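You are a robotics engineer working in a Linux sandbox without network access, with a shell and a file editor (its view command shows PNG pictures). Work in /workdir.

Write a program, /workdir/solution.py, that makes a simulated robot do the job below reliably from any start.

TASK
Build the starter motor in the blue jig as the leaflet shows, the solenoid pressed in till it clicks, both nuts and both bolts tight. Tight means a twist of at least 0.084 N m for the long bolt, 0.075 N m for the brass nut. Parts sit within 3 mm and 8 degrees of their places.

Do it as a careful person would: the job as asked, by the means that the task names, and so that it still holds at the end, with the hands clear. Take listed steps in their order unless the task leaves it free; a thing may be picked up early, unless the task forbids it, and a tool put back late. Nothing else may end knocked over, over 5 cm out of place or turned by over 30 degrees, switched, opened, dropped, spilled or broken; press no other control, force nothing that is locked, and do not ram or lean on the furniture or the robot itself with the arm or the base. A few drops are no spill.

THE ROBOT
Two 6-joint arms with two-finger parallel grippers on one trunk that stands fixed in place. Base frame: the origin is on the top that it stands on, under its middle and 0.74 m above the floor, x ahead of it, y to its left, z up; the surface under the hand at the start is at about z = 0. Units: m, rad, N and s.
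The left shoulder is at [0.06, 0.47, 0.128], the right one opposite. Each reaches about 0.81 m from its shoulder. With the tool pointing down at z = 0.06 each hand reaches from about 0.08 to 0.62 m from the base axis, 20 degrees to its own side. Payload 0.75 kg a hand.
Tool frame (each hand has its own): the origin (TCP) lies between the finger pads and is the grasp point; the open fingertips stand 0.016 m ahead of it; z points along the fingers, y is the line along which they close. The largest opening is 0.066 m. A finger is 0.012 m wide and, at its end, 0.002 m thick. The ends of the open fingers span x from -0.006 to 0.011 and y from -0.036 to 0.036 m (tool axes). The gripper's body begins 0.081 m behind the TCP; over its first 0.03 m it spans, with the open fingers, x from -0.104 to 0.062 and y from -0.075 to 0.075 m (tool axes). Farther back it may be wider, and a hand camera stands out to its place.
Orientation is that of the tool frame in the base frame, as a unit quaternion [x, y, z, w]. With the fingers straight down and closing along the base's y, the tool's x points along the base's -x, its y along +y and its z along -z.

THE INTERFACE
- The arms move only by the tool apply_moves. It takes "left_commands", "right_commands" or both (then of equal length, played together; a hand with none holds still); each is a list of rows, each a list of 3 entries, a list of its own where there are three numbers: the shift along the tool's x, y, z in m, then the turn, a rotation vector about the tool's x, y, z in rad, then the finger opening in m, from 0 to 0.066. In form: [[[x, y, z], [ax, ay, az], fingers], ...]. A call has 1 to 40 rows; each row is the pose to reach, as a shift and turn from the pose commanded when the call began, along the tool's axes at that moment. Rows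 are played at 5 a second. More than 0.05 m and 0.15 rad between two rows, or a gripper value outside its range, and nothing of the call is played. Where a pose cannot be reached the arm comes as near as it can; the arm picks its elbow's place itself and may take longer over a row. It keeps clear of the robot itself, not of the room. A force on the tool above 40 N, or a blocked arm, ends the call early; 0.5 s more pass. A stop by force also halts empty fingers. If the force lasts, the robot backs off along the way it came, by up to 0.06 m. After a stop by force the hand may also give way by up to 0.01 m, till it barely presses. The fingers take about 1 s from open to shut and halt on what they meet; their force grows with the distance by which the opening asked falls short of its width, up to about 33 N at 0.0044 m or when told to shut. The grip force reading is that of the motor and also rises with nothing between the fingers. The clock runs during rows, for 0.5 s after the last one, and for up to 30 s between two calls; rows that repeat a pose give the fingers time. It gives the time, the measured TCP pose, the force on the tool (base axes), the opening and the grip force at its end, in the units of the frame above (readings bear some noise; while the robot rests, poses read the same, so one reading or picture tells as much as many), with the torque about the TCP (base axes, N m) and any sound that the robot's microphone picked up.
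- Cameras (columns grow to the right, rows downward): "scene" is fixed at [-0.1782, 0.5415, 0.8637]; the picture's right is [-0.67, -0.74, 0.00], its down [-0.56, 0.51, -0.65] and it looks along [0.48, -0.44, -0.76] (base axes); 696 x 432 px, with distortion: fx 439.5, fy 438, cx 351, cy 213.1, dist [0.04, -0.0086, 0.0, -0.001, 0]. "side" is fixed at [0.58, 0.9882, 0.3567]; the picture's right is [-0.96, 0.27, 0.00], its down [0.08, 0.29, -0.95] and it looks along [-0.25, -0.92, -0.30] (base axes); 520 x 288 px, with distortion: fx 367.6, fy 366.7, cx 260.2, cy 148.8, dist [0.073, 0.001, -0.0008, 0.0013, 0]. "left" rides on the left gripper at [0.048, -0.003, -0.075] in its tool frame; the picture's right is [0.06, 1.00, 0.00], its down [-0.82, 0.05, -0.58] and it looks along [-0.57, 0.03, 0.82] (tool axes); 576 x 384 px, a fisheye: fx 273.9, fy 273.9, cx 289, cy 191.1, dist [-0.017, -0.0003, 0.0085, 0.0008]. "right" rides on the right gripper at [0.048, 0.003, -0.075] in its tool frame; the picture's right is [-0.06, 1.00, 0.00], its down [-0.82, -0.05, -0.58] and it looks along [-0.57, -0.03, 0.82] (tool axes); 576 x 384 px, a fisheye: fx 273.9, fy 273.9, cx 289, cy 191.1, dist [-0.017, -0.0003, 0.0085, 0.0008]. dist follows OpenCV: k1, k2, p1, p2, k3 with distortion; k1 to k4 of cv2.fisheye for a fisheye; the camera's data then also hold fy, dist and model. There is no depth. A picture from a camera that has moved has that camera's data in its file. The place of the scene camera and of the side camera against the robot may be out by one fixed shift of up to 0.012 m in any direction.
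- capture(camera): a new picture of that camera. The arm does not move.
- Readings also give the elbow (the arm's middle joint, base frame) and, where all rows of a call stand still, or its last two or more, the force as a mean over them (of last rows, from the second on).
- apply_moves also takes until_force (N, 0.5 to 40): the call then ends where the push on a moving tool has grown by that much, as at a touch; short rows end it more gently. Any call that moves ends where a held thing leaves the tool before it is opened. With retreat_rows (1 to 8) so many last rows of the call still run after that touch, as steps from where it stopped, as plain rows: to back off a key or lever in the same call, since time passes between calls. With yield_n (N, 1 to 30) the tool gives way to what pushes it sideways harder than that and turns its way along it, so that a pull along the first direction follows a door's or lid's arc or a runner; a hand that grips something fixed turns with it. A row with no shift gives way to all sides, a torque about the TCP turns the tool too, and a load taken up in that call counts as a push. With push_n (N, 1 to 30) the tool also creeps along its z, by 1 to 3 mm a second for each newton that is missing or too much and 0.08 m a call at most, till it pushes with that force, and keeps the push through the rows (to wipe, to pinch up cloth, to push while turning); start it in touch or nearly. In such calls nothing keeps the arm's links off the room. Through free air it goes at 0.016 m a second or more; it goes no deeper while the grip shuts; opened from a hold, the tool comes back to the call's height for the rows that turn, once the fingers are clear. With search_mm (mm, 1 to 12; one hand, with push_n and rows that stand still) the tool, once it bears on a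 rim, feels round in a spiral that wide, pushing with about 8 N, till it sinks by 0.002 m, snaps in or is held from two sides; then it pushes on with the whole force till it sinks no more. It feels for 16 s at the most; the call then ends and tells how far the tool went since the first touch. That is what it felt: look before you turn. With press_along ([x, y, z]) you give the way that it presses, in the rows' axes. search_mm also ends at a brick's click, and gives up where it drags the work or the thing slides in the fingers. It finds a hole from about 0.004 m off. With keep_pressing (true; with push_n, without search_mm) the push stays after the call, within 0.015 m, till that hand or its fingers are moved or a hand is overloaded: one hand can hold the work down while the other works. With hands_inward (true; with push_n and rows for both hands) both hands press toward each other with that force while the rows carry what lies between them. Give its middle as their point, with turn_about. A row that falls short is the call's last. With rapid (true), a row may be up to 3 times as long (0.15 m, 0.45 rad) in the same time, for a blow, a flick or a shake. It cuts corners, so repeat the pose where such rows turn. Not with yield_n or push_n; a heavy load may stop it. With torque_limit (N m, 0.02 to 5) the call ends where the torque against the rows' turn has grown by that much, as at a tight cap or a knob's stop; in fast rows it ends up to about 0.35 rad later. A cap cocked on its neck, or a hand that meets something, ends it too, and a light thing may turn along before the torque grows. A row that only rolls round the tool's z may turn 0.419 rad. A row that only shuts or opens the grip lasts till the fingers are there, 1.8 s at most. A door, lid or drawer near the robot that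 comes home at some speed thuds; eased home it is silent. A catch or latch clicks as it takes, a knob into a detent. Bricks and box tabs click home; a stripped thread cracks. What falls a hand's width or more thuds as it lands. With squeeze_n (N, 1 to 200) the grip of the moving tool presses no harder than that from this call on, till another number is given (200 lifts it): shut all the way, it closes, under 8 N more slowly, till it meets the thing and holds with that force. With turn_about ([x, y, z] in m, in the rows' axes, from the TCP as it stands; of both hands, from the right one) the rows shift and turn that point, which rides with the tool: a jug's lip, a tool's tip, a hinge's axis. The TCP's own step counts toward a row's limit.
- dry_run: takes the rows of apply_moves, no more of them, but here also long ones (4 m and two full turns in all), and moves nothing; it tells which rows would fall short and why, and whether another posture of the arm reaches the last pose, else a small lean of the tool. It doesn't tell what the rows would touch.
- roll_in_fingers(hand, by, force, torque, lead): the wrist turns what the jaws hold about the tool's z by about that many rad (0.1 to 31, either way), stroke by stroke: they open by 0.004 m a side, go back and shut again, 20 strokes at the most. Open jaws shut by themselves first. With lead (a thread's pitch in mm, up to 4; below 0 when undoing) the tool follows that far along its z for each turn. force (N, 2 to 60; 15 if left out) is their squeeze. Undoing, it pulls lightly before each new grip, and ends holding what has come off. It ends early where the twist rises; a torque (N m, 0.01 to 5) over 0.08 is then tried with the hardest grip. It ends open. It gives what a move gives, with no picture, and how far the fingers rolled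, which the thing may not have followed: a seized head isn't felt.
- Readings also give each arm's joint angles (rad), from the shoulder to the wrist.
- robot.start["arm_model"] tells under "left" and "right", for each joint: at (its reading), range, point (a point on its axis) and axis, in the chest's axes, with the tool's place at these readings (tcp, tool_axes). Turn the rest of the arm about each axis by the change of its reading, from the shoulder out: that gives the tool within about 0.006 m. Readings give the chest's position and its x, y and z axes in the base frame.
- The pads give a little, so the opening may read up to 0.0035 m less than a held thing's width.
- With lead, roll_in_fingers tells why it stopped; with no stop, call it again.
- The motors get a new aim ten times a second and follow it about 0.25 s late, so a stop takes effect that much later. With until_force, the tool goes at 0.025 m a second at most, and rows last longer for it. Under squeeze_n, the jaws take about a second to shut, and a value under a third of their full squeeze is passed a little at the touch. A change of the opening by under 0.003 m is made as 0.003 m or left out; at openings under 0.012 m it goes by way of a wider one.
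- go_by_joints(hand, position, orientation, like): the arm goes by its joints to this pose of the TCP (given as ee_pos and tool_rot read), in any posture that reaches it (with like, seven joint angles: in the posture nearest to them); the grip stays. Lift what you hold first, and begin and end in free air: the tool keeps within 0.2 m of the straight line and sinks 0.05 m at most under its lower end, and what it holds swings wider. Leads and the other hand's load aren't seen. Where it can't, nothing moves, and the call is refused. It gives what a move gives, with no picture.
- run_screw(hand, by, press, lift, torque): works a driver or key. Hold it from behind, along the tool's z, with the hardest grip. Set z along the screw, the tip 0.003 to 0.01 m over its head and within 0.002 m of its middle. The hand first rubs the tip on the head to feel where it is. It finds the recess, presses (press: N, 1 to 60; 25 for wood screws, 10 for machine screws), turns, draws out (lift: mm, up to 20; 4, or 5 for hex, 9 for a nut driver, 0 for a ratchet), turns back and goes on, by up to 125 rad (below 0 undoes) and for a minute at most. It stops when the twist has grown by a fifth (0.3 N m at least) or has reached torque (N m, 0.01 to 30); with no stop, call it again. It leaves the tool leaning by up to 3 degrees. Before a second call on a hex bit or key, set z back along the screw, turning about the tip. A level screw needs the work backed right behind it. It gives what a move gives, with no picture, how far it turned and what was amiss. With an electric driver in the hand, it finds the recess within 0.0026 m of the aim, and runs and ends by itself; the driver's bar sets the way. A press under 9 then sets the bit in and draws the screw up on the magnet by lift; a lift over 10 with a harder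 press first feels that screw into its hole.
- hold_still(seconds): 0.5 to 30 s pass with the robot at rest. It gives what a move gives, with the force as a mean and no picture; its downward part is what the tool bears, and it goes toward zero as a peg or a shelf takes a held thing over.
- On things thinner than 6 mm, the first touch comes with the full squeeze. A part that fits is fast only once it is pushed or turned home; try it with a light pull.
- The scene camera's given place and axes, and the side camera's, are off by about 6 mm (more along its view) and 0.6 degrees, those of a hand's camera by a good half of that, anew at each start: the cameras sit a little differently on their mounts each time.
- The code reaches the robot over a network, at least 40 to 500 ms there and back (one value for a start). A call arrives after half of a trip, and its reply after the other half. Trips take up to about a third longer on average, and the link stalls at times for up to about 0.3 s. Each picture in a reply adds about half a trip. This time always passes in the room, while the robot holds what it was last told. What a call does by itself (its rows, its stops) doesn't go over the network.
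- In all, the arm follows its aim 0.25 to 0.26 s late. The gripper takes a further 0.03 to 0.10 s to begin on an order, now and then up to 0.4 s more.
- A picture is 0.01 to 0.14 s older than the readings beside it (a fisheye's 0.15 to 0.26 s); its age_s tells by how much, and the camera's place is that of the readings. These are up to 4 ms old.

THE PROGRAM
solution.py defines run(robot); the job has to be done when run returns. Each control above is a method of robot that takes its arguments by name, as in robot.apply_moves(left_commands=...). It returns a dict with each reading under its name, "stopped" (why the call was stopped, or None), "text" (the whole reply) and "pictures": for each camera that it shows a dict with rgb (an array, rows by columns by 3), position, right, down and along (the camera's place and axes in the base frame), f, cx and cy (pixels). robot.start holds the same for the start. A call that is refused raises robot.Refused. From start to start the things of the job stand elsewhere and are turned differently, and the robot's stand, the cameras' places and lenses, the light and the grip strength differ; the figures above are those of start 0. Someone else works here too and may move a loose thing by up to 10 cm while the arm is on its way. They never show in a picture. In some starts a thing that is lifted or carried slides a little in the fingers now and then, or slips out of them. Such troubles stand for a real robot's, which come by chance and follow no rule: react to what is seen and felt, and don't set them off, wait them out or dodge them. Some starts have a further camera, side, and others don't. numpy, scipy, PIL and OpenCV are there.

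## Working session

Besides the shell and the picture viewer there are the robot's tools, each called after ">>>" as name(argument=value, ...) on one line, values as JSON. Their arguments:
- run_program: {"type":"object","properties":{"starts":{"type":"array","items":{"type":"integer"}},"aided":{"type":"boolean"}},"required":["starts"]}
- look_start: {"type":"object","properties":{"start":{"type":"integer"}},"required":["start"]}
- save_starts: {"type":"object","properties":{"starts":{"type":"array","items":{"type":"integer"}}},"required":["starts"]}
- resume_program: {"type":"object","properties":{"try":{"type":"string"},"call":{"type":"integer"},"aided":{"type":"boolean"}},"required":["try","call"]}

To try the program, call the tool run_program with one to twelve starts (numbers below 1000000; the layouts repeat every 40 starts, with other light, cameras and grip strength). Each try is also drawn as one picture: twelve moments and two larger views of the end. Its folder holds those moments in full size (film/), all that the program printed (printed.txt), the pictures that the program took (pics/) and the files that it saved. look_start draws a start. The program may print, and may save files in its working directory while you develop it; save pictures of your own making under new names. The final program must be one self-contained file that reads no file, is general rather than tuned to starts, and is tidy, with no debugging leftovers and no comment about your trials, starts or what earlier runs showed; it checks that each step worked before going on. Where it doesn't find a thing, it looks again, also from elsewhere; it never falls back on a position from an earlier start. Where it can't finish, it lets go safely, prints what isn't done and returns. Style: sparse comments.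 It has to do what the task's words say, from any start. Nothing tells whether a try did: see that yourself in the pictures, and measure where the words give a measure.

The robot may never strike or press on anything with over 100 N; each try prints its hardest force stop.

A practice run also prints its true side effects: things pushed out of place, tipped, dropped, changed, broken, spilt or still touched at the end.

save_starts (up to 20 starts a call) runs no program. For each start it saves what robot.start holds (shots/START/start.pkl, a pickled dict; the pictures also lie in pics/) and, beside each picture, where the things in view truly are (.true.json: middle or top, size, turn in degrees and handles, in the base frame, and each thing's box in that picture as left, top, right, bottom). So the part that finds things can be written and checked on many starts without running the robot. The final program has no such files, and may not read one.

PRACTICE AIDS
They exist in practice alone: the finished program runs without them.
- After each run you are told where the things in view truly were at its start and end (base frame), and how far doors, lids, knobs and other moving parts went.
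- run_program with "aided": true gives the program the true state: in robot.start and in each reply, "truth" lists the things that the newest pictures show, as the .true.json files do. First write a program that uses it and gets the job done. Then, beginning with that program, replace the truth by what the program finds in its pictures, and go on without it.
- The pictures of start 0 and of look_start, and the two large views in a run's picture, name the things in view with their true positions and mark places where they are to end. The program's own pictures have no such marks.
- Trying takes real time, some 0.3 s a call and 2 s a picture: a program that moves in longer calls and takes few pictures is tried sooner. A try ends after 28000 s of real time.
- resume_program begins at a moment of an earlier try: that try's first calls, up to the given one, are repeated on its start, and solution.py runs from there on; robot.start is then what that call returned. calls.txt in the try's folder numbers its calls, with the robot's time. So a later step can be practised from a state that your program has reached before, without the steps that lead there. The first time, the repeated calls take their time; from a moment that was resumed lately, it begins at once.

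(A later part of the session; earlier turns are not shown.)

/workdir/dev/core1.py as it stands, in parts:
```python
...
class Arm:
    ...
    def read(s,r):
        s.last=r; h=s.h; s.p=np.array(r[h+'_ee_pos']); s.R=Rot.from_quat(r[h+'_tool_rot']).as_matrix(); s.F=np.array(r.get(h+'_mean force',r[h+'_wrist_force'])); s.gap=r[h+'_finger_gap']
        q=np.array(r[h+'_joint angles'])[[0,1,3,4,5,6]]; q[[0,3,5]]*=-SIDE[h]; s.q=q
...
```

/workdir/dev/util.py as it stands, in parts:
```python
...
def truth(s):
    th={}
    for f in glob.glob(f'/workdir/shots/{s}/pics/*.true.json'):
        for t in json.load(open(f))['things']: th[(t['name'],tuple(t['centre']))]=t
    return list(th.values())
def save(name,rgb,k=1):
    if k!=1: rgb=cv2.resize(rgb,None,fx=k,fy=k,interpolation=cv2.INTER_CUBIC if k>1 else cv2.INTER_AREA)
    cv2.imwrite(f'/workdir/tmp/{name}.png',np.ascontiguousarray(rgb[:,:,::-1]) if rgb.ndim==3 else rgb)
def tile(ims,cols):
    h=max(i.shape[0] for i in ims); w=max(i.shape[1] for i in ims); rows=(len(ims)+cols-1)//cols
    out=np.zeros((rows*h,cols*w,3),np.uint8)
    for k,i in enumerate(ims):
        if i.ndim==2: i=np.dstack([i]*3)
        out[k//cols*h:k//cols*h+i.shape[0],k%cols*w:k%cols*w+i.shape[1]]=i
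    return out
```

View /workdir/tmp/o.png

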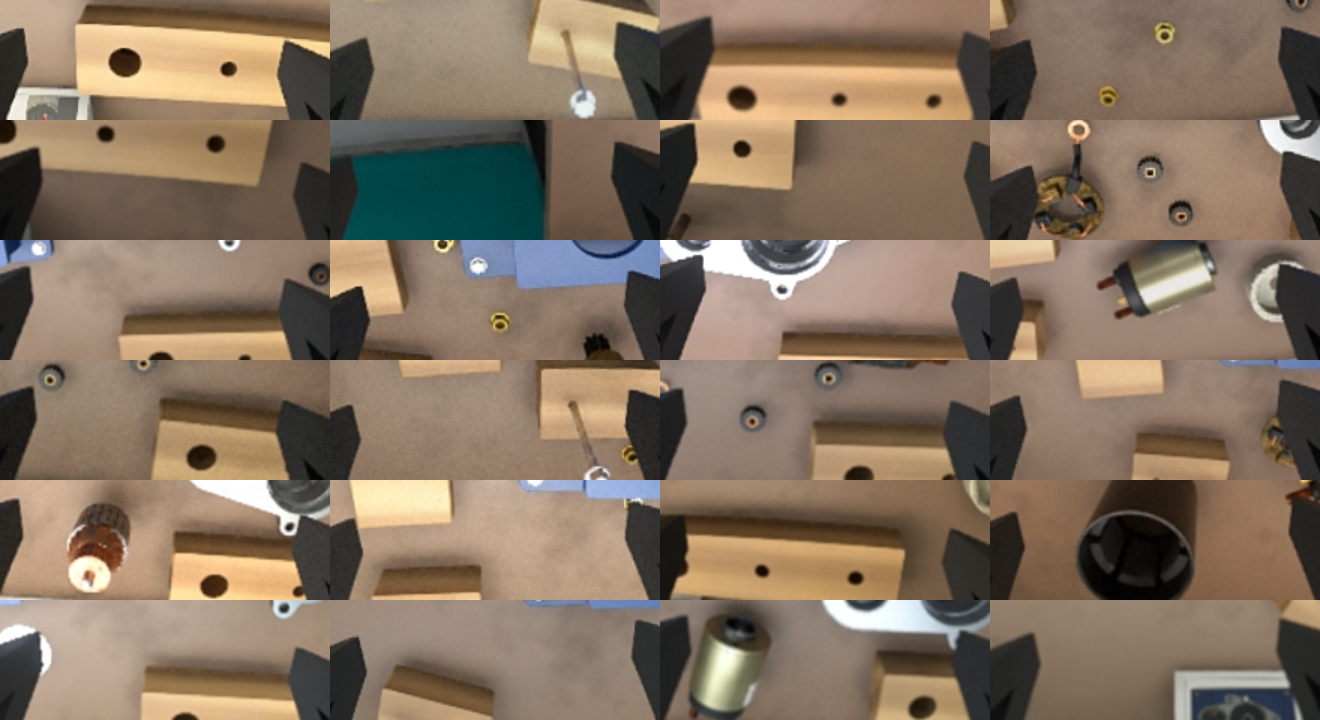

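```bash
mkdir -p /workdir/src; cd /workdir/src; cat > a_geom.py <<'E'
"""Builds the geared starter motor in the blue jig.

Every thing is found by fitting a solid model to the edges in the pictures. Lengths are in
metres, except in the model tables, which are in millimetres. Poses are 4 x 4 matrices.
"""
import cv2
import numpy as np
from scipy import ndimage
from scipy.spatial import ConvexHull
from scipy.spatial.transform import Rotation

cv2.setNumThreads(1)
MM = 1e-3
DEG = np.pi / 180
EX, EY, EZ = np.eye(3)


# ---------------------------------------------------------------- geometry

def unit(v):
    v = np.asarray(v, float)
    return v / np.maximum(np.linalg.norm(v, axis=-1, keepdims=True), 1e-12)


def norm(v):
    return float(np.linalg.norm(v))


def wrap(angle, period=2 * np.pi):
    return (angle + period / 2) % period - period / 2


def pose(place=(0, 0, 0), axes=None):
    T = np.eye(4)
    T[:3, 3] = place
    if axes is not None:
        T[:3, :3] = axes
    return T


def shift(x=0.0, y=0.0, z=0.0):
    return pose((x, y, z))


def turn(vector):
    return pose(axes=cv2.Rodrigues(np.asarray(vector, float))[0])


def rx(a):
    return turn(a * EX)


def ry(a):
    return turn(a * EY)


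def rz(a):
    return turn(a * EZ)


def inv(T):
    return pose(-T[:3, 3] @ T[:3, :3], T[:3, :3].T)


def apply(T, points):
    return np.asarray(points) @ T[:3, :3].T + T[:3, 3]


def twist(xi):
    return pose(xi[:3], turn(xi[3:])[:3, :3])


def untwist(T):
    return np.r_[T[:3, 3], Rotation.from_matrix(T[:3, :3]).as_rotvec()]


def adjoint(T):
    A = np.zeros((6, 6))
    A[:3, :3] = A[3:, 3:] = T[:3, :3]
    A[:3, 3:] = np.cross(T[:3, 3], T[:3, :3].T).T
    return A


def heading(v):
    return float(np.arctan2(v[1], v[0]))


def between(a, b):
    """The shortest turn that takes direction a to direction b."""
    axis = np.cross(a, b)
    return turn(unit(axis) * np.arctan2(norm(axis), np.dot(a, b)))


def lean_of(T):
    return float(np.arccos(np.clip(T[2, 2], -1, 1)))


def upright(T):
    """The pose with its z axis stood up, at the same place."""
    return pose(T[:3, 3], between(T[:3, 2], EZ)[:3, :3] @ T[:3, :3])

E
cat > b_solid.py <<'E'

# ---------------------------------------------------------------- solid models

DARK, STEEL, BRASS, COPPER, CREAM, BLUE, WOOD, GOLD, OLIVE, WHITE = range(1, 11)
CUT = 0


def spaced(a, b, step):
    n = max(1, int(round(norm(b - a) / step)))
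    return a + (b - a) * ((np.arange(n) + 0.5) / n)[:, None]


class Turned:
    """An outline of (radius, height) pairs, anticlockwise, spun about an upright axis."""

    def __init__(self, stuff, outline, at=(0, 0)):
        self.stuff, self.outline, self.at = stuff, np.array(outline, float), np.array(at, float)
        r, low, high = self.outline[:, 0].max(), self.outline[:, 1].min(), self.outline[:, 1].max()
        self.box = np.array([[*(self.at - r), low], [*(self.at + r), high]])

    def holds(self, x, y, z):
        r, inside = np.hypot(x - self.at[0], y - self.at[1]), False
        for (r0, z0), (r1, z1) in zip(self.outline, np.roll(self.outline, -1, 0)):
            if z0 != z1 and r0 + r1 > 0:
                inside = inside ^ (((z0 > z) != (z1 > z)) & (r < r0 + (z - z0) * (r1 - r0) / (z1 - z0)))
        return inside

    def edges(self, step):
        ends = np.roll(self.outline, -1, 0)
        normals = unit((ends - self.outline)[:, ::-1] * [1, -1])

        def spun(rz_pair, angle):
            return np.c_[rz_pair[0] * np.cos(angle), rz_pair[0] * np.sin(angle), np.full(len(angle), rz_pair[1])]

        centre = np.r_[self.at, 0]
        for k, (a, b) in enumerate(zip(self.outline, ends)):
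            if a[0] > 0:
                t = np.linspace(0, 2 * np.pi, max(14, int(2 * np.pi * a[0] / step)), endpoint=False)
                yield spun(a, t) + centre, spun((1, 0), t + np.pi / 2), spun(normals[k - 1], t), spun(normals[k], t)
            if normals[k, 0] > 0.3 and norm(b - a) > 1.6:
                t = np.linspace(0, 2 * np.pi, 40, endpoint=False)
                for p in spaced(a, b, step):
                    yield (spun(p, t) + centre, spun(unit(b - a), t),
                           spun(normals[k], t - t[1] / 2), spun(normals[k], t + t[1] / 2))


class Convex:
    """The convex hull of some corners."""

    def __init__(self, stuff, corners):
        self.stuff, self.hull = stuff, ConvexHull(corners)
        self.planes = np.unique(self.hull.equations.round(6), axis=0)
        self.box = np.array([self.hull.min_bound, self.hull.max_bound])

    def holds(self, x, y, z):
        inside = True
        for a, b, c, d in sorted(self.planes, key=lambda plane: abs(plane[2])):
            inside = inside & (a * x + b * y + d + (c * z if c else 0) < 0)
        return inside

    def edges(self, step):
        hull = self.hull
        for i, others in enumerate(hull.neighbors):
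            for k, j in enumerate(others):
                n1, n2 = hull.equations[i, :3], hull.equations[j, :3]
                if i < j and n1 @ n2 < 0.9999:
                    a, b = hull.points[np.delete(hull.simplices[i], k)]
                    p = spaced(a, b, step)
                    yield p, *(np.tile(v, (len(p), 1)) for v in (unit(b - a), n1, n2))


def tube(stuff, outer, z0, z1, inner=0, at=(0, 0)):
    return Turned(stuff, [(inner, z0), (outer, z0), (outer, z1), (inner, z1)], at)


def polar(r, degrees):
    return r * np.cos(degrees * DEG), r * np.sin(degrees * DEG)


def prism(stuff, corners, z0, z1):
    return Convex(stuff, [(x, y, z) for x, y in corners for z in (z0, z1)])


def plate(stuff, discs, z0, z1):
    """A flat piece stretched round some (x, y, radius) discs."""
    rim = [np.add((x, y), polar(r, a)) for x, y, r in discs
           for a in np.linspace(0, 360, 4 * int(np.clip(r * 0.6, 4, 16)), endpoint=False)]
    return prism(stuff, rim, z0, z1)


def block(stuff, x0, x1, y0, y1, z0, z1, rounded=0, degrees=0):
    corners = [(x, y) for x in (x0 + rounded, x1 - rounded) for y in (y0 + rounded, y1 - rounded)]
    corners = np.array(corners) @ rz(degrees * DEG)[:2, :2].T
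    return plate(stuff, [(x, y, rounded) for x, y in corners], z0, z1) if rounded else prism(stuff, corners, z0, z1)


def hexagon(stuff, flats, z0, z1, at=(0, 0)):
    return prism(stuff, [np.add(at, polar(flats / np.sqrt(3), a)) for a in range(0, 360, 60)], z0, z1)


def wire(stuff, r, *points):
    pieces = []
    for a, b in zip(points, points[1:]):
        across = between(EZ, unit(np.subtract(b, a)))[:3, :2]
        ring = np.array([across @ polar(r, angle) for angle in range(0, 360, 30)])
        pieces.append(Convex(stuff, np.r_[ring + a, ring + b]))
    return pieces


class Shape:
    """Solids added, or cut away, in order; keeps sampled edges, a skin and a voxel grid."""

    def __init__(self, solids, step=2.0, cell=1.0):
        self.solids = solids
        boxes = np.array([s.box for s in solids if s.stuff])
        low, high = boxes[:, 0].min(0), boxes[:, 1].max(0)
        self.low, self.high, self.cell = low * MM, high * MM, cell * MM
        self.middle, self.radius = (low + high) / 2 * MM, norm(high - low) / 2 * MM
        self._sample_edges(step)
        self._fill_grid(low, high, cell, step)

    def _holds(self, points):
        inside = np.zeros(len(points), bool)
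        for s in self.solids:
            near = np.flatnonzero(((points > s.box[0]) & (points < s.box[1])).all(1))
            inside[near[s.holds(*points[near].T)]] = s.stuff != CUT
        return inside

    def _sample_edges(self, step):
        P, T, A, B = (np.concatenate(x) for x in zip(*(e for s in self.solids for e in s.edges(step))))
        dot = (A * B).sum(1)
        crease = dot < np.cos(32 * DEG)
        signs = np.array([(1, 1), (1, -1), (-1, 1), (-1, -1)])
        filled = []
        for a, b in signs:
            way = unit((a - b * dot)[:, None] * A + (b - a * dot)[:, None] * B)
            filled.append(self._holds(P + 0.3 * way))
        filled = np.array(filled).T
        count = filled.sum(1)
        facing = np.where((count == 1)[:, None], -signs[filled.argmax(1)], signs[filled.argmin(1)])
        facing[~crease] = 1
        keep = np.where(crease, count % 2 == 1, filled[:, 3] & ~filled[:, 0])
        _, first = np.unique(np.c_[P / 0.3, np.abs(T) * 2].round()[keep], axis=0, return_index=True)
        keep = np.flatnonzero(keep)[np.random.default_rng(0).permutation(first)]
        self.points, self.tangents = (P[keep] * MM).astype('f4'), T[keep].astype('f4')
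        self.faces = np.array([A * facing[:, :1], B * facing[:, 1:]], 'f4')[:, keep]
        self.crease = crease[keep]

    def _fill_grid(self, low, high, cell, step):
        axes = [np.arange(a - 1.5 * cell + 0.01, b + 2 * cell, cell) for a, b in zip(low, high)]
        self.origin = np.array([a[0] for a in axes]) * MM
        self.grid = np.zeros([len(a) for a in axes], np.uint8)
        for s in self.solids:
            part = tuple(slice(*np.searchsorted(a, span)) for a, span in zip(axes, s.box.T))
            inside = s.holds(*np.ix_(*(a[k] for a, k in zip(axes, part))))
            self.grid[part][np.broadcast_to(inside, self.grid[part].shape)] = s.stuff
        full = self.grid > 0
        cells = np.argwhere(full & ~ndimage.binary_erosion(full))
        cells = cells[np.random.default_rng(0).permutation(len(cells))]
        cells = cells[np.sort(np.unique((cells * cell / step / 1.25).astype(int), axis=0, return_index=True)[1])]
        around = np.argwhere(np.ones((3, 3, 3))) - 1
        self.skin_normals = unit(-sum(full[tuple((cells + k).T)][:, None] * k for k in around))
        self.skin_stuff = self.grid[tuple(cells.T)]
        self.skin = self.origin + (cells + 0.5 * self.skin_normals) * self.cell

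    def hides(self, points, eye):
        """Which of the points this shape hides from the eye; all in the shape's frame."""
        start = ((points - self.origin) / self.cell + 0.5).astype('f4')
        way = unit(eye - points).astype('f4') + np.float32(1e-9)
        size = np.array(self.grid.shape, 'f4')
        t0, t1 = (0.01 - start) / way, (size - 0.01 - start) / way
        enter = np.maximum(np.minimum(t0, t1).max(1), 0)
        leave = np.minimum(np.maximum(t0, t1).min(1), np.linalg.norm(eye - points, axis=1) / self.cell)
        hidden = np.zeros(len(points), bool)
        live = np.flatnonzero(enter < leave)
        steps = np.arange(24, dtype='f4')
        while len(live):
            t = np.minimum(enter[live, None] + steps, leave[live, None].astype('f4'))
            i, j, k = ((start[live, a, None] + way[live, a, None] * t).astype(np.int32) for a in range(3))
            hit = self.grid[i, j, k].any(1)
            hidden[live[hit]] = True
            enter[live] += len(steps)
            live = live[~hit & (enter[live] < leave[live])]
        return hidden

E
cat > c_models.py <<'E'

def make_shapes():
    pins = [polar(57, 180), polar(57, -50)]
    ears = [(0, 42), (0, -42)]
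    studs = [(0, 15), (0, -15)]
    planets = [polar(15, a) for a in (0, 120, 240)]
    shapes = {
        'jig': Shape([
            block(BLUE, -100, 100, -70, 70, 0, 8, rounded=8),
            block(BLUE, -66, 66, -45, -35, 8, 55), block(BLUE, -66, 66, 35, 45, 8, 55),
            block(BLUE, -72, 60, -55, 45, 55, 63, rounded=4), tube(CUT, 27, 55, 63),
            *[Turned(STEEL, [(0, 63), (3.5, 63), (3.5, 70), (2, 72), (0, 72)], at) for at in pins],
            *[tube(STEEL, 7, 8, 9.5, at=(x, y)) for x in (-88, 88) for y in (-58, 58)]], 3, 1.5),
        'nose': Shape([
            tube(STEEL, 25, 0, 20), plate(STEEL, [(0, 0, 38), *[(x, y, 10) for x, y in pins]], 20, 28),
            tube(STEEL, 33, 28, 60), plate(STEEL, [(0, 0, 35), (62, 0, 27)], 58, 68),
            *[plate(STEEL, [(x, y, 7), (x, y * 0.7, 7)], 58, 68) for x, y in ears],
            tube(STEEL, 20, 40, 58, at=(62, 0)), tube(STEEL, 1.8, 68, 70, at=(82, 0)),
            tube(CUT, 30, 56, 68), tube(CUT, 26, 28, 56), tube(CUT, 14, 0, 28),
            tube(CUT, 15.5, 60, 68, at=(62, 0)), tube(CUT, 11.5, 48, 60, at=(62, 0)),
            *[tube(CUT, 4.5, 20, 28, at=at) for at in pins], *[tube(CUT, 3.3, 58, 68, at=at) for at in ears]]),
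        'pinion': Shape([
            tube(DARK, 12.5, 0, 22), tube(DARK, 9, 22, 30),
            Turned(OLIVE, [(0, 30), (17, 30), (20, 33), (20, 54), (17, 57), (0, 57)]),
            Turned(STEEL, [(0, 57), (13, 57), (13, 76), (0, 76)]),
            Turned(CUT, [(0, 0), (5.3, 0), (5.3, 74), (7, 76), (0, 76)])], 1.5, 0.7),
        'ring': Shape([
            tube(CREAM, 30, 0, 25), tube(CUT, 27.5, 22, 25), tube(CUT, 24.5, 3, 22), tube(CUT, 6, 0, 3)], 1.5, 0.7),
        'carrier': Shape([
            tube(STEEL, 5, 0, 62), tube(STEEL, 21.5, 62, 66),
            *[Turned(STEEL, [(0, 66), (2.7, 66), (2.7, 75), (1.7, 76), (0, 76)], at) for at in planets]], 1.2, 0.6),
        'planet': Shape([tube(DARK, 8.7, 0, 12), tube(COPPER, 4.5, 0, 12), tube(CUT, 3, 0, 12)], 1, 0.5),
        'bearing': Shape([tube(STEEL, 27, 0, 2), tube(STEEL, 10, 2, 10), tube(CUT, 6, 0, 10)], 1.5, 0.5),
        'armature': Shape([
            tube(DARK, 5.5, 0, 12), tube(STEEL, 4.5, 12, 26),
            Turned(COPPER, [(0, 26), (14, 26), (20, 34), (0, 34)]), tube(STEEL, 22.5, 34, 74),
            Turned(COPPER, [(0, 74), (20, 74), (20, 80), (14, 88), (14, 106), (0, 106)]),
            tube(STEEL, 4, 106, 120)], 1.5, 0.7),
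        'barrel': Shape([tube(DARK, 33, 0, 90, 30.5), tube(DARK, 30.5, 20, 70, 24)], 2, 0.8),
        'plunger': Shape([
            Turned(STEEL, [(0, 0), (9.5, 0), (11, 1.5), (11, 42.5), (9.5, 44), (0, 44)])], 1.2, 0.6),
        'solenoid': Shape([
            tube(STEEL, 15, 0, 8, 11.5), tube(GOLD, 26, 8, 66), tube(DARK, 24.5, 66, 77),
            *[tube(DARK, 6.5, 77, 80, at=at) for at in studs], *[tube(COPPER, 3.8, 80, 97, at=at) for at in studs],
            block(BRASS, 14.6, 15.4, -3, 3, 77, 85), tube(CUT, 2, 8, 11, at=(20, 0))], 1.5, 0.7),
        'brushes': Shape([
            tube(OLIVE, 33, 0, 3, 15), tube(DARK, 30, -3, 0, 27),
            block(DARK, 27, 39, -5, 5, 3, 12),
            *wire(DARK, 2.5, (39, 0, 7), (46, 0, 5), (50, 0, -8), (58, 0, -12)),
            tube(COPPER, 8, -14.5, -13.3, 4.3, at=(67, 0))], 1.5, 0.6),
        'cover': Shape([
            tube(DARK, 33, 0, 26, 30.5), block(CUT, 20, 40, -20, 20, 0, 26),
            tube(DARK, 33, 26, 29), tube(DARK, 9, 29, 39),
            *[tube(DARK, 7, 10, 29, 3.5, at) for at in ears]], 1.5, 0.7),
        'nut': Shape([tube(BRASS, 8, 0, 2), hexagon(BRASS, 11, 2, 9), tube(CUT, 4, 0, 9)], 0.8, 0.4),
        'bolt': Shape([tube(STEEL, 2.5, 0, 127), tube(STEEL, 6.5, 127, 128.5), hexagon(STEEL, 9, 128.5, 134)], 1, 0.5),
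    }
    return shapes

E
cat > d_vision.py <<'E'

# ---------------------------------------------------------------- pictures and model fitting

class Picture:
    def __init__(self, data):
        self.rgb = np.asarray(data['rgb'], np.uint8)
        self.size = np.array(self.rgb.shape[1::-1])
        self.focal = np.array([data['f'], data.get('fy', data['f'])])
        self.centre = np.array([data['cx'], data['cy']])
        self.dist = np.array(data.get('dist', np.zeros(5)), float)
        self.fisheye = data.get('model') == 'fisheye'
        axes = np.array([data['right'], data['down'], data['along']]).T
        self.given = pose(data['position'], Rotation.from_matrix(axes).as_matrix())
        self.blocked = np.zeros(self.rgb.shape[:2], np.uint8)
        if self.fisheye:
            self.blocked += 1
            cv2.circle(self.blocked, tuple(int(c) for c in self.centre), 280, 0, -1)
        self._slopes = None

    @property
    def slopes(self):
        if self._slopes is None:
            tone = np.sqrt(cv2.GaussianBlur(self.rgb.astype('f4'), (0, 0), 0.7) + 6) * 20
            mix = np.array([[0.3, 0.5, 0.2], [0.7, 0, -0.7], [-0.4, 0.8, -0.4]], 'f4')
            tone = cv2.transform(tone, mix)
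            self._slopes = [cv2.Scharr(tone, -1, *d, scale=1 / 32) for d in ((1, 0), (0, 1))]
        return self._slopes

    def pixels(self, points):
        """Pixels of points given in the camera's frame."""
        x, y, z = np.moveaxis(points, -1, 0)
        k = self.dist
        if self.fisheye:
            r = np.maximum(np.hypot(x, y), 1e-9)
            angle = np.minimum(np.arctan2(r, z), 1.5)
            a2 = angle * angle
            scale = angle * (1 + a2 * (k[0] + a2 * (k[1] + a2 * (k[2] + a2 * k[3])))) / r
            return np.stack([x * scale, y * scale], -1) * self.focal + self.centre
        z = np.maximum(z, 0.4 * np.hypot(x, y) + 1e-9)
        x, y = x / z, y / z
        r2 = np.minimum(x * x + y * y, 1.5)
        scale = 1 + r2 * (k[0] + r2 * (k[1] + r2 * k[4]))
        return np.stack([x * scale + 2 * k[2] * x * y + k[3] * (r2 + 2 * x * x),
                         y * scale + 2 * k[3] * x * y + k[2] * (r2 + 2 * y * y)], -1) * self.focal + self.centre

    def rays(self, pixels):
        """Unit directions of pixels in the camera's frame."""
        want = flat = (np.asarray(pixels, float) - self.centre) / self.focal
        for _ in range(4):
            r = np.maximum(np.linalg.norm(flat, axis=-1, keepdims=True), 1e-9)
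            rays = np.concatenate([flat * np.sin(r) / r, np.cos(r)] if self.fisheye else [flat, r * 0 + 1], -1)
            flat = flat + want - (self.pixels(rays) - self.centre) / self.focal
        return unit(rays)

    def shows(self, pixels):
        inside = ((pixels > 2) & (pixels < self.size - 3)).all(-1)
        u, v = np.moveaxis(np.where(inside[..., None], pixels + 0.5, 0).astype(int), -1, 0)
        return inside & (self.blocked[v, u] == 0)

    def contrast(self, pixels, normals):
        """Strength of the edges that cross the normals at these (n, m, 2) pixels."""
        where = pixels.astype('f4')
        gx, gy = (cv2.remap(g, where, None, cv2.INTER_LINEAR) for g in self.slopes)
        nx, ny = normals.T.astype('f4')[:, :, None, None]
        across, along = gx * nx + gy * ny, gy * nx - gx * ny
        return np.sqrt(np.maximum((across * across - 1.5 * along * along).sum(-1), 0))


def in_sight(picture, shape, M, points, normals, screens):
    """Which surface points of a shape at M (camera frame) the picture shows."""
    seen = picture.shows(picture.pixels(apply(M, points)))
    lifted = points + normals * shape.cell * 1.1
    for other, N in [(shape, M), *screens]:
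        k = np.flatnonzero(seen)
        back = inv(N)
        seen[k] = ~other.hides(apply(back @ M, lifted[k]), back[:3, 3])
    return seen


def outline(picture, shape, M, screens=(), most=400):
    """Indices of the shape's edge samples that should show as edges."""
    eye = inv(M)[:3, 3].astype('f4')
    a, b = np.einsum('fij,ij->fi', shape.faces, eye - shape.points)
    k = np.flatnonzero(np.where(shape.crease, (a > 0) | (b > 0), a * b < 0))
    k = k[picture.shows(picture.pixels(apply(M, shape.points[k])))][:3 * most]
    return k[in_sight(picture, shape, M, shape.points[k], unit(shape.faces[:, k].sum(0)), screens)][:most]


def across_edges(picture, shape, M, k):
    """Pixels of edge samples, the normals there, and how a twist of the shape moves them."""
    points = shape.points[k].astype(float)
    steps = np.r_[np.zeros((1, 3)), np.eye(3) * 1e-5][:, None]
    pixels = picture.pixels(apply(M, points + steps))
    motion = (pixels[1:] - pixels[0]) / 1e-5
    along = unit(np.einsum('anp,na->np', motion, shape.tangents[k]))
    normals = along[:, ::-1] * [1, -1]
    J = np.einsum('anp,np->na', motion, normals)
    return pixels[0], normals, np.c_[J, np.cross(points, J)]


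class Guess:
    """A pose to be fitted, with its spread (m and rad) about a pivot, along the outer frame's axes."""

    def __init__(self, T, place, angle, pivot=(0, 0, 0)):
        self.T = self.prior = T
        A = adjoint(pose(-apply(T, pivot)) @ T)
        self.weight = A.T @ np.diag(np.r_[np.ones(3) / place, np.ones(3) / angle] ** 2) @ A
        self.spread = np.linalg.inv(self.weight)

    def moved(self):
        return untwist(inv(self.prior) @ self.T)


class Sight:
    """A shape in a picture. Both poses are chains of matrices and guesses, multiplied in order."""

    def __init__(self, picture, camera, shape, place, screens=(), trust=1.0):
        self.picture, self.camera, self.shape, self.place = picture, camera, shape, place
        self.screens, self.trust = screens, trust
        self.k = np.zeros(0, int)

    @staticmethod
    def product(chain):
        T = np.eye(4)
        for link in chain:
            T = T @ (link.T if isinstance(link, Guess) else link)
        return T

    def relative(self):
        return inv(self.product(self.camera)) @ self.product(self.place)

    def levers(self):
        """For each guess, the twist of the shape (own frame) per twist of the guess."""
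        back = inv(self.product(self.place))
        for chain, sign in ((self.place, 1), (self.camera, -1)):
            for i, link in enumerate(chain):
                if isinstance(link, Guess):
                    yield link, sign * adjoint(back @ self.product(chain[:i + 1]))

    def choose(self):
        view = inv(self.product(self.camera))
        screens = [(shape, view @ self.product(chain)) for shape, chain in self.screens]
        self.k = outline(self.picture, self.shape, self.relative(), screens)

    def search(self, reach):
        """Finds the edges within reach pixels of each sample."""
        pixels, normals, self.J = across_edges(self.picture, self.shape, self.relative(), self.k)
        steps = np.arange(-reach - 1, reach + 2.0)
        g = self.picture.contrast(pixels[:, None] + steps[:, None] * normals[:, None], normals)
        a, b, c = g[:, :-2], g[:, 1:-1], g[:, 2:]
        peak = (b > a) & (b >= c)
        self.offsets = steps[1:-1] + peak * 0.5 * (a - c) / np.minimum(a - 2 * b + c, -1e-6)
        self.strength = peak * b * b / (b * b + 16) * np.sqrt(b / (b.max(1, keepdims=True) + 1e-6))

    def pull(self, moved, blur):
        gap = self.offsets - moved[:, None]
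        w = self.strength * np.exp(-0.5 * (gap / blur) ** 2)
        total = w.sum(1) + 1e-9
        return (w * gap).sum(1) / total, total / (total + 0.25)

    def match(self):
        """The share of the expected edges that are there, 0 to 1."""
        if len(self.k) < 8:
            return 0.0
        self.search(3)
        return float(np.minimum((self.strength * np.exp(-0.5 * (self.offsets / 0.9) ** 2)).sum(1), 1).mean())


def fit(sights, guesses, blurs=(4, 2.5, 1.5, 1, 0.7)):
    """Moves the guesses until the model edges lie on the picture's, from coarse to fine."""
    slot = {id(g): slice(6 * i, 6 * i + 6) for i, g in enumerate(guesses)}
    n = 6 * len(guesses)
    for stage, blur in enumerate(blurs):
        rows = []
        for s in sights:
            if stage in (0, 2):
                s.choose()
            if len(s.k) >= 8:
                s.search(int(2.5 * blur + 2))
                A = np.zeros((6, n))
                for guess, lever in s.levers():
                    if id(guess) in slot:
                        A[:, slot[id(guess)]] += lever
                rows.append((s, s.J @ A))
        away = np.concatenate([g.moved() for g in guesses])
        prior = np.zeros((n, n))
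        for g in guesses:
            prior[slot[id(g)], slot[id(g)]] = g.weight
        x, H = np.zeros(n), prior
        for _ in range(4):
            H, b = prior.copy(), -prior @ (away + x)
            for s, J in rows:
                gap, w = s.pull(J @ x, blur)
                w = w * s.trust * min(0.5, 60 / len(w)) / (0.15 + 0.3 * blur * blur)
                H += (J.T * w) @ J
                b += J.T @ (w * gap)
            x += np.linalg.solve(H, b)
        spread = np.linalg.inv(H)
        for g in guesses:
            g.T = g.T @ twist(x[slot[id(g)]])
            g.spread = spread[slot[id(g)], slot[id(g)]]

E
cd /workdir/dev; cat > lib.py <<'E'
import glob,pickle,json,time,sys,os
for _f in sorted(glob.glob('/workdir/src/[a-d]_*.py')): exec(compile(open(_f).read(),_f,'exec'))
np.set_printoptions(precision=2,suppress=True,linewidth=170)
from util import save,tile,start,truth,loadpic
def crop(pic,M,shape,n=300,half=None,marks=(),gamma=0.75,centre=None):
    c=apply(M,shape.middle if centre is None else centre); half=half or shape.radius*1.0
    d=unit(c); up=M[:3,2]
    if abs(d@up)>0.97: up=np.array([0,1.,0])
    r=unit(np.cross(d,up)); dn=np.cross(d,r); f=half/norm(c)
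    u,v=np.meshgrid(np.linspace(-f,f,n),np.linspace(-f,f,n))
    uv=pic.pixels(d+u[...,None]*r+v[...,None]*dn).astype('f4')
    im=(255*(cv2.remap(pic.rgb,uv,None,cv2.INTER_CUBIC)/255.)**gamma).astype(np.uint8)
    for P,col in marks:
        q=np.c_[P@r,P@dn]/(P@d)[:,None]; q=((q/f+1)/2*(n-1)).round().astype(int)
        q=q[((q>=0)&(q<n-1)).all(1)]; im[q[:,1],q[:,0]]=col; im[q[:,1],q[:,0]+1]=col
    return im
def draw(s,n=300,**kw):
    M=s.relative(); k=outline(s.picture,s.shape,M,[(sh,inv(s.product(s.camera))@s.product(ch)) for sh,ch in s.screens],most=3000)
    return crop(s.picture,M,s.shape,n,marks=[(apply(M,s.shape.points[k]),(255,0,0))],**kw)
def label(im,t):
    cv2.putText(im,str(t),(2,12),0,0.42,(0,0,0),3); cv2.putText(im,str(t),(2,12),0,0.42,(255,255,0),1); return im
E
python3 -c "
from lib import *
t=time.time(); S=make_shapes(); print(time.time()-t)
for n,s in S.items(): print(n,len(s.points),s.crease.sum(),len(s.skin),s.grid.shape)
import resource; print(resource.getrusage(0).ru_maxrss/1e3)
"
```

```text
0.6167919635772705
jig 1850 1490 7759 (137, 97, 52)
nose 3731 1793 8144 (160, 107, 74)
pinion 2787 667 3904 (61, 61, 113)
ring 1414 734 4064 (90, 90, 40)
carrier 3562 402 2686 (76, 76, 131)
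planet 624 144 901 (39, 39, 28)
bearing 598 358 1606 (112, 112, 24)
armature 4045 725 4064 (68, 68, 175)
barrel 2536 736 6160 (86, 86, 116)
plunger 1732 212 1660 (41, 41, 77)
solenoid 3956 876 5672 (78, 78, 143)
brushes 1497 1106 2469 (184, 114, 48)
cover 2653 726 5532 (98, 144, 60)
nut 416 336 946 (44, 44, 26)
bolt 5286 206 1516 (30, 30, 272)
102.364
```

```bash
cd /workdir/src; cat >> d_vision.py <<'E'

def slide(picture, shape, M, reach, screens=(), most=90):
    """The best score of the shape's outline within reach pixels, and the pose that gives it."""
    k = outline(picture, shape, M, screens, most)
    if len(k) < 12:
        return 0.0, M
    pixels, normals, _ = across_edges(picture, shape, M, k)
    steps = np.arange(-reach, reach + 1, 1.5)
    moves = np.stack(np.meshgrid(steps, steps), -1).reshape(-1, 2)
    g = picture.contrast(pixels[:, None] + moves, normals)
    score = (g / (g + 5)).mean(0)
    middle = pixels.mean(0)
    return float(score.max()), between(*picture.rays([middle, middle + moves[score.argmax()]])) @ M

E
cd /workdir/dev; cat > calib.py <<'E'
from lib import *
NAMES={'nose casting':'nose','pinion clutch':'pinion','ring gear':'ring','planet carrier':'carrier','planet gear':'planet','bearing plate':'bearing','armature':'armature','magnet barrel':'barrel','solenoid plunger':'plunger','brush plate':'brushes','brush cover':'cover','new solenoid':'solenoid','long bolt':'bolt'}
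S=make_shapes()
def truepose(t):
    sh=S[NAMES[t['name']]]; R=rz(t['yaw']*DEG)
    return pose(t['centre'])@R@pose(-sh.middle)
def block_fingers(pic,gap=0.066):
    k=gap/0.066
    for s in (-1,1):
        poly=np.array([(78*k,135),(72*k,170),(125,384),(300,384),(300,160),(200,170)]); poly[:,0]=289+s*poly[:,0]
        cv2.fillPoly(pic.blocked,[poly.astype(np.int32)],1)
def views(name,starts=(10,14,24,38),maxtilt=2):
    out=[]
    for s in starts:
        for n,yaw,tilt,p in pickle.load(open(f'../runs/009_start{s}/log.pkl','rb'))+(pickle.load(open('../runs/007_start10/log.pkl','rb')) if s==10 else []):
            if NAMES.get(n)!=name: continue
            pic=Picture(p); block_fingers(pic)
            ts=[t for t in truth(s) if t['name']==n and t['tilt']<=maxtilt]
            if not ts: continue
            t=min(ts,key=lambda t:norm(pic.pixels(apply(inv(pic.given),t['centre']))-[289,120]))
            if norm(pic.pixels(apply(inv(pic.given),t['centre']))-[289,115])>30: continue
            out.append((s,pic,t))
    return out
def solve(name,**kw):
    res=[]
    for s,pic,t in views(name,**kw):
        sh=S[name]; M0=inv(pic.given)@truepose(t); best=None
        for sc in (0.94,0.97,1,1.03,1.06):
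            M=pose(apply(M0,sh.middle)*(sc-1))@M0
            r=slide(pic,sh,M,36)
            if best is None or r[0]>best[0]: best=r
        g=Guess(best[1],0.005,0.04,sh.middle); si=Sight(pic,[],sh,[g]); fit([si],[g],(3,2.5,2,1.5,1,0.7)); res.append((s,si,si.match()))
    return res
def tomo(res,rmax,z0,z1,at=(0,0),res_mm=0.2,thr=0.0):
    r,z=np.meshgrid(np.arange(0.3,rmax,res_mm),np.arange(z1,z0,-res_mm)); acc=np.zeros(r.shape)
    for s,si,m in res:
        if m<thr: continue
        M=si.relative(); pic=si.picture; gx,gy=pic.slopes
        for a in np.linspace(0,2*np.pi,40,endpoint=False):
            P=np.stack([r*np.cos(a)+at[0],r*np.sin(a)+at[1],z],-1)*MM; t=np.array([-np.sin(a),np.cos(a),0])*1e-5
            uv=pic.pixels(apply(M,P)); n=unit(pic.pixels(apply(M,P+t))-uv)[...,::-1]*[1,-1]; w=uv.astype('f4')
            X=cv2.remap(gx,w,None,1); Y=cv2.remap(gy,w,None,1); nx,ny=n[...,:1],n[...,1:]
            g=np.sqrt(np.maximum(((X*nx+Y*ny)**2-4*(Y*nx-X*ny)**2).sum(-1),0)); acc+=g/(g+12)
    acc-=0.8*cv2.GaussianBlur(acc,(0,0),12); return acc,r,z
if __name__=='__main__':
    ims=[]
    for name in sys.argv[2:]:
        res=solve(name); print(name,[(s,round(m,2)) for s,_,m in res]); k=int(sys.argv[1])
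        res=[res[i] for i in np.linspace(0,len(res)-1,k).astype(int)]
        ims+=[label(draw(si,360),f'{s} {m:.2f}') for s,si,m in res]
    save('o',tile(ims,4))
E
time python3 calib.py 12 nose
```

```text
nose [(10, 0.48), (10, 0.42), (10, 0.39), (10, 0.46), (10, 0.43), (10, 0.52), (10, 0.49), (10, 0.42), (10, 0.39), (10, 0.44), (14, 0.47), (14, 0.34), (14, 0.46), (14, 0.43), (14, 0.41), (14, 0.48), (24, 0.44), (24, 0.5), (24, 0.48), (24, 0.44), (24, 0.49), (38, 0.55), (38, 0.49), (38, 0.43), (38, 0.42), (38, 0.43), (38, 0.4)]
real	0m3.286s
user	0m3.076s
sys	0m0.407s
```

View /workdir/tmp/o.png

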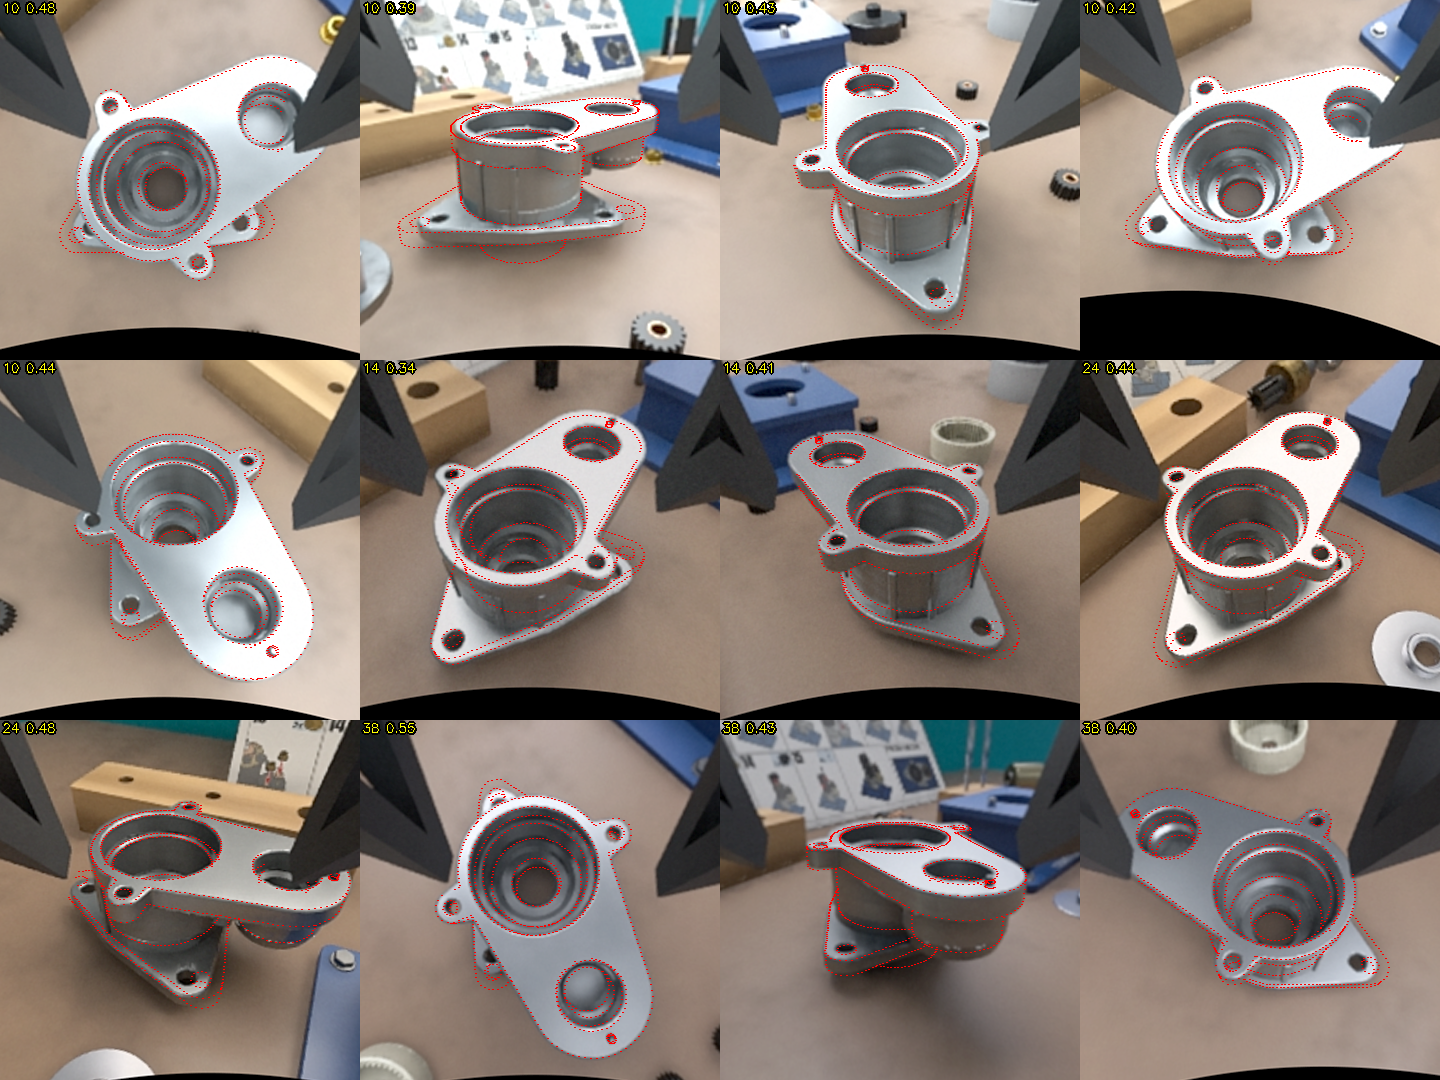

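```bash
cd /workdir/dev; cat >> calib.py <<'E'
def show_map(acc,xs,ys,k,title='',segs=()):
    a=acc-np.percentile(acc,25); a=np.clip(a/np.percentile(a,99.7),0,1)
    im=cv2.cvtColor(cv2.resize((a*255).astype(np.uint8),None,fx=k,fy=k,interpolation=cv2.INTER_CUBIC),cv2.COLOR_GRAY2RGB)
    px=lambda x:int(round(((x-xs[0])/(xs[1]-xs[0])+0.5)*k-0.5)); py=lambda y:int(round(((y-ys[0])/(ys[1]-ys[0])+0.5)*k-0.5))
    st=5 if abs(xs[1]-xs[0])/k<0.16 else 10
    for x in range(-200,200,st):
        if xs.min()<=x<=xs.max():
            cv2.putText(im,str(x),(px(x)-6,im.shape[0]-3),0,0.35,(0,255,255),1)
            for y in range(-200,200,st):
                if ys.min()<=y<=ys.max(): cv2.drawMarker(im,(px(x),py(y)),(0,160,255),cv2.MARKER_CROSS,3)
    for y in range(-200,200,st):
        if ys.min()<=y<=ys.max(): cv2.putText(im,str(y),(0,py(y)+3),0,0.35,(0,255,255),1)
    for x,y in segs: cv2.circle(im,(px(x),py(y)),2,(255,0,0),-1)
    return label(im,title)
def rzmap(res,rmax,z0,z1,at=(0,0),k=1.6,title='',res_mm=0.2):
    acc,r,z=tomo(res,rmax,z0,z1,at,res_mm); sh=res[0][1].shape
    pts=[p for s in sh.solids if isinstance(s,Turned) and norm(s.at-at)<0.6 for p in s.outline if p[0]>0]
    return show_map(acc,r[0],z[:,0],k,title,pts)
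def zmap(res,z,x0,x1,y0,y1,res_mm=0.3,k=1.2,plane=None):
    x,y=np.meshgrid(np.arange(x0,x1,res_mm),np.arange(y1,y0,-res_mm)); acc=0
    for s,si,m in res:
        P=np.stack([x,y,x*0+z] if plane is None else ([x,x*0+z,y] if plane=='y' else [x*0+z,x,y]),-1)*MM; uv=si.picture.pixels(apply(si.relative(),P)).astype('f4')
        g=np.sqrt(sum((cv2.remap(g,uv,None,1)**2).sum(-1) for g in si.picture.slopes)); acc=acc+g/(g+10)
    sh=res[0][1].shape; ax={None:2,'y':1,'x':0}[plane]; P=sh.points[sh.crease&(abs(sh.points[:,ax]/MM-z)<1.2)]/MM
    im=show_map(acc,x[0],y[:,0],k,f'{plane or "z"}={z}')
    for p in np.delete(P,ax,1):
        u,v=int(round((p[0]-x0)/res_mm*k)),int(round((y1-p[1])/res_mm*k))
        if 0<=u<im.shape[1] and 0<=v<im.shape[0]: im[v,u]=(255,0,0)
    return im
def row(ims):
    h=max(i.shape[0] for i in ims); return np.hstack([np.pad(i,((0,h-i.shape[0]),(0,4),(0,0))) for i in ims])
def col(ims):
    h=max(i.shape[1] for i in ims); return np.vstack([np.pad(i,((0,4),(0,h-i.shape[1]),(0,0))) for i in ims])
E
python3 -c "
from calib import *
res=solve('nose')
save('o',col([row([rzmap(res,42,-8,74),rzmap(res,30,30,74,(62,0)),zmap(res,68,-42,95,-55,55,0.25,1.3)]),row([zmap(res,z,-70,55,-62,45,0.3,1.1) for z in (14,18,22)])]))
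"
```

```text
(no output)
```

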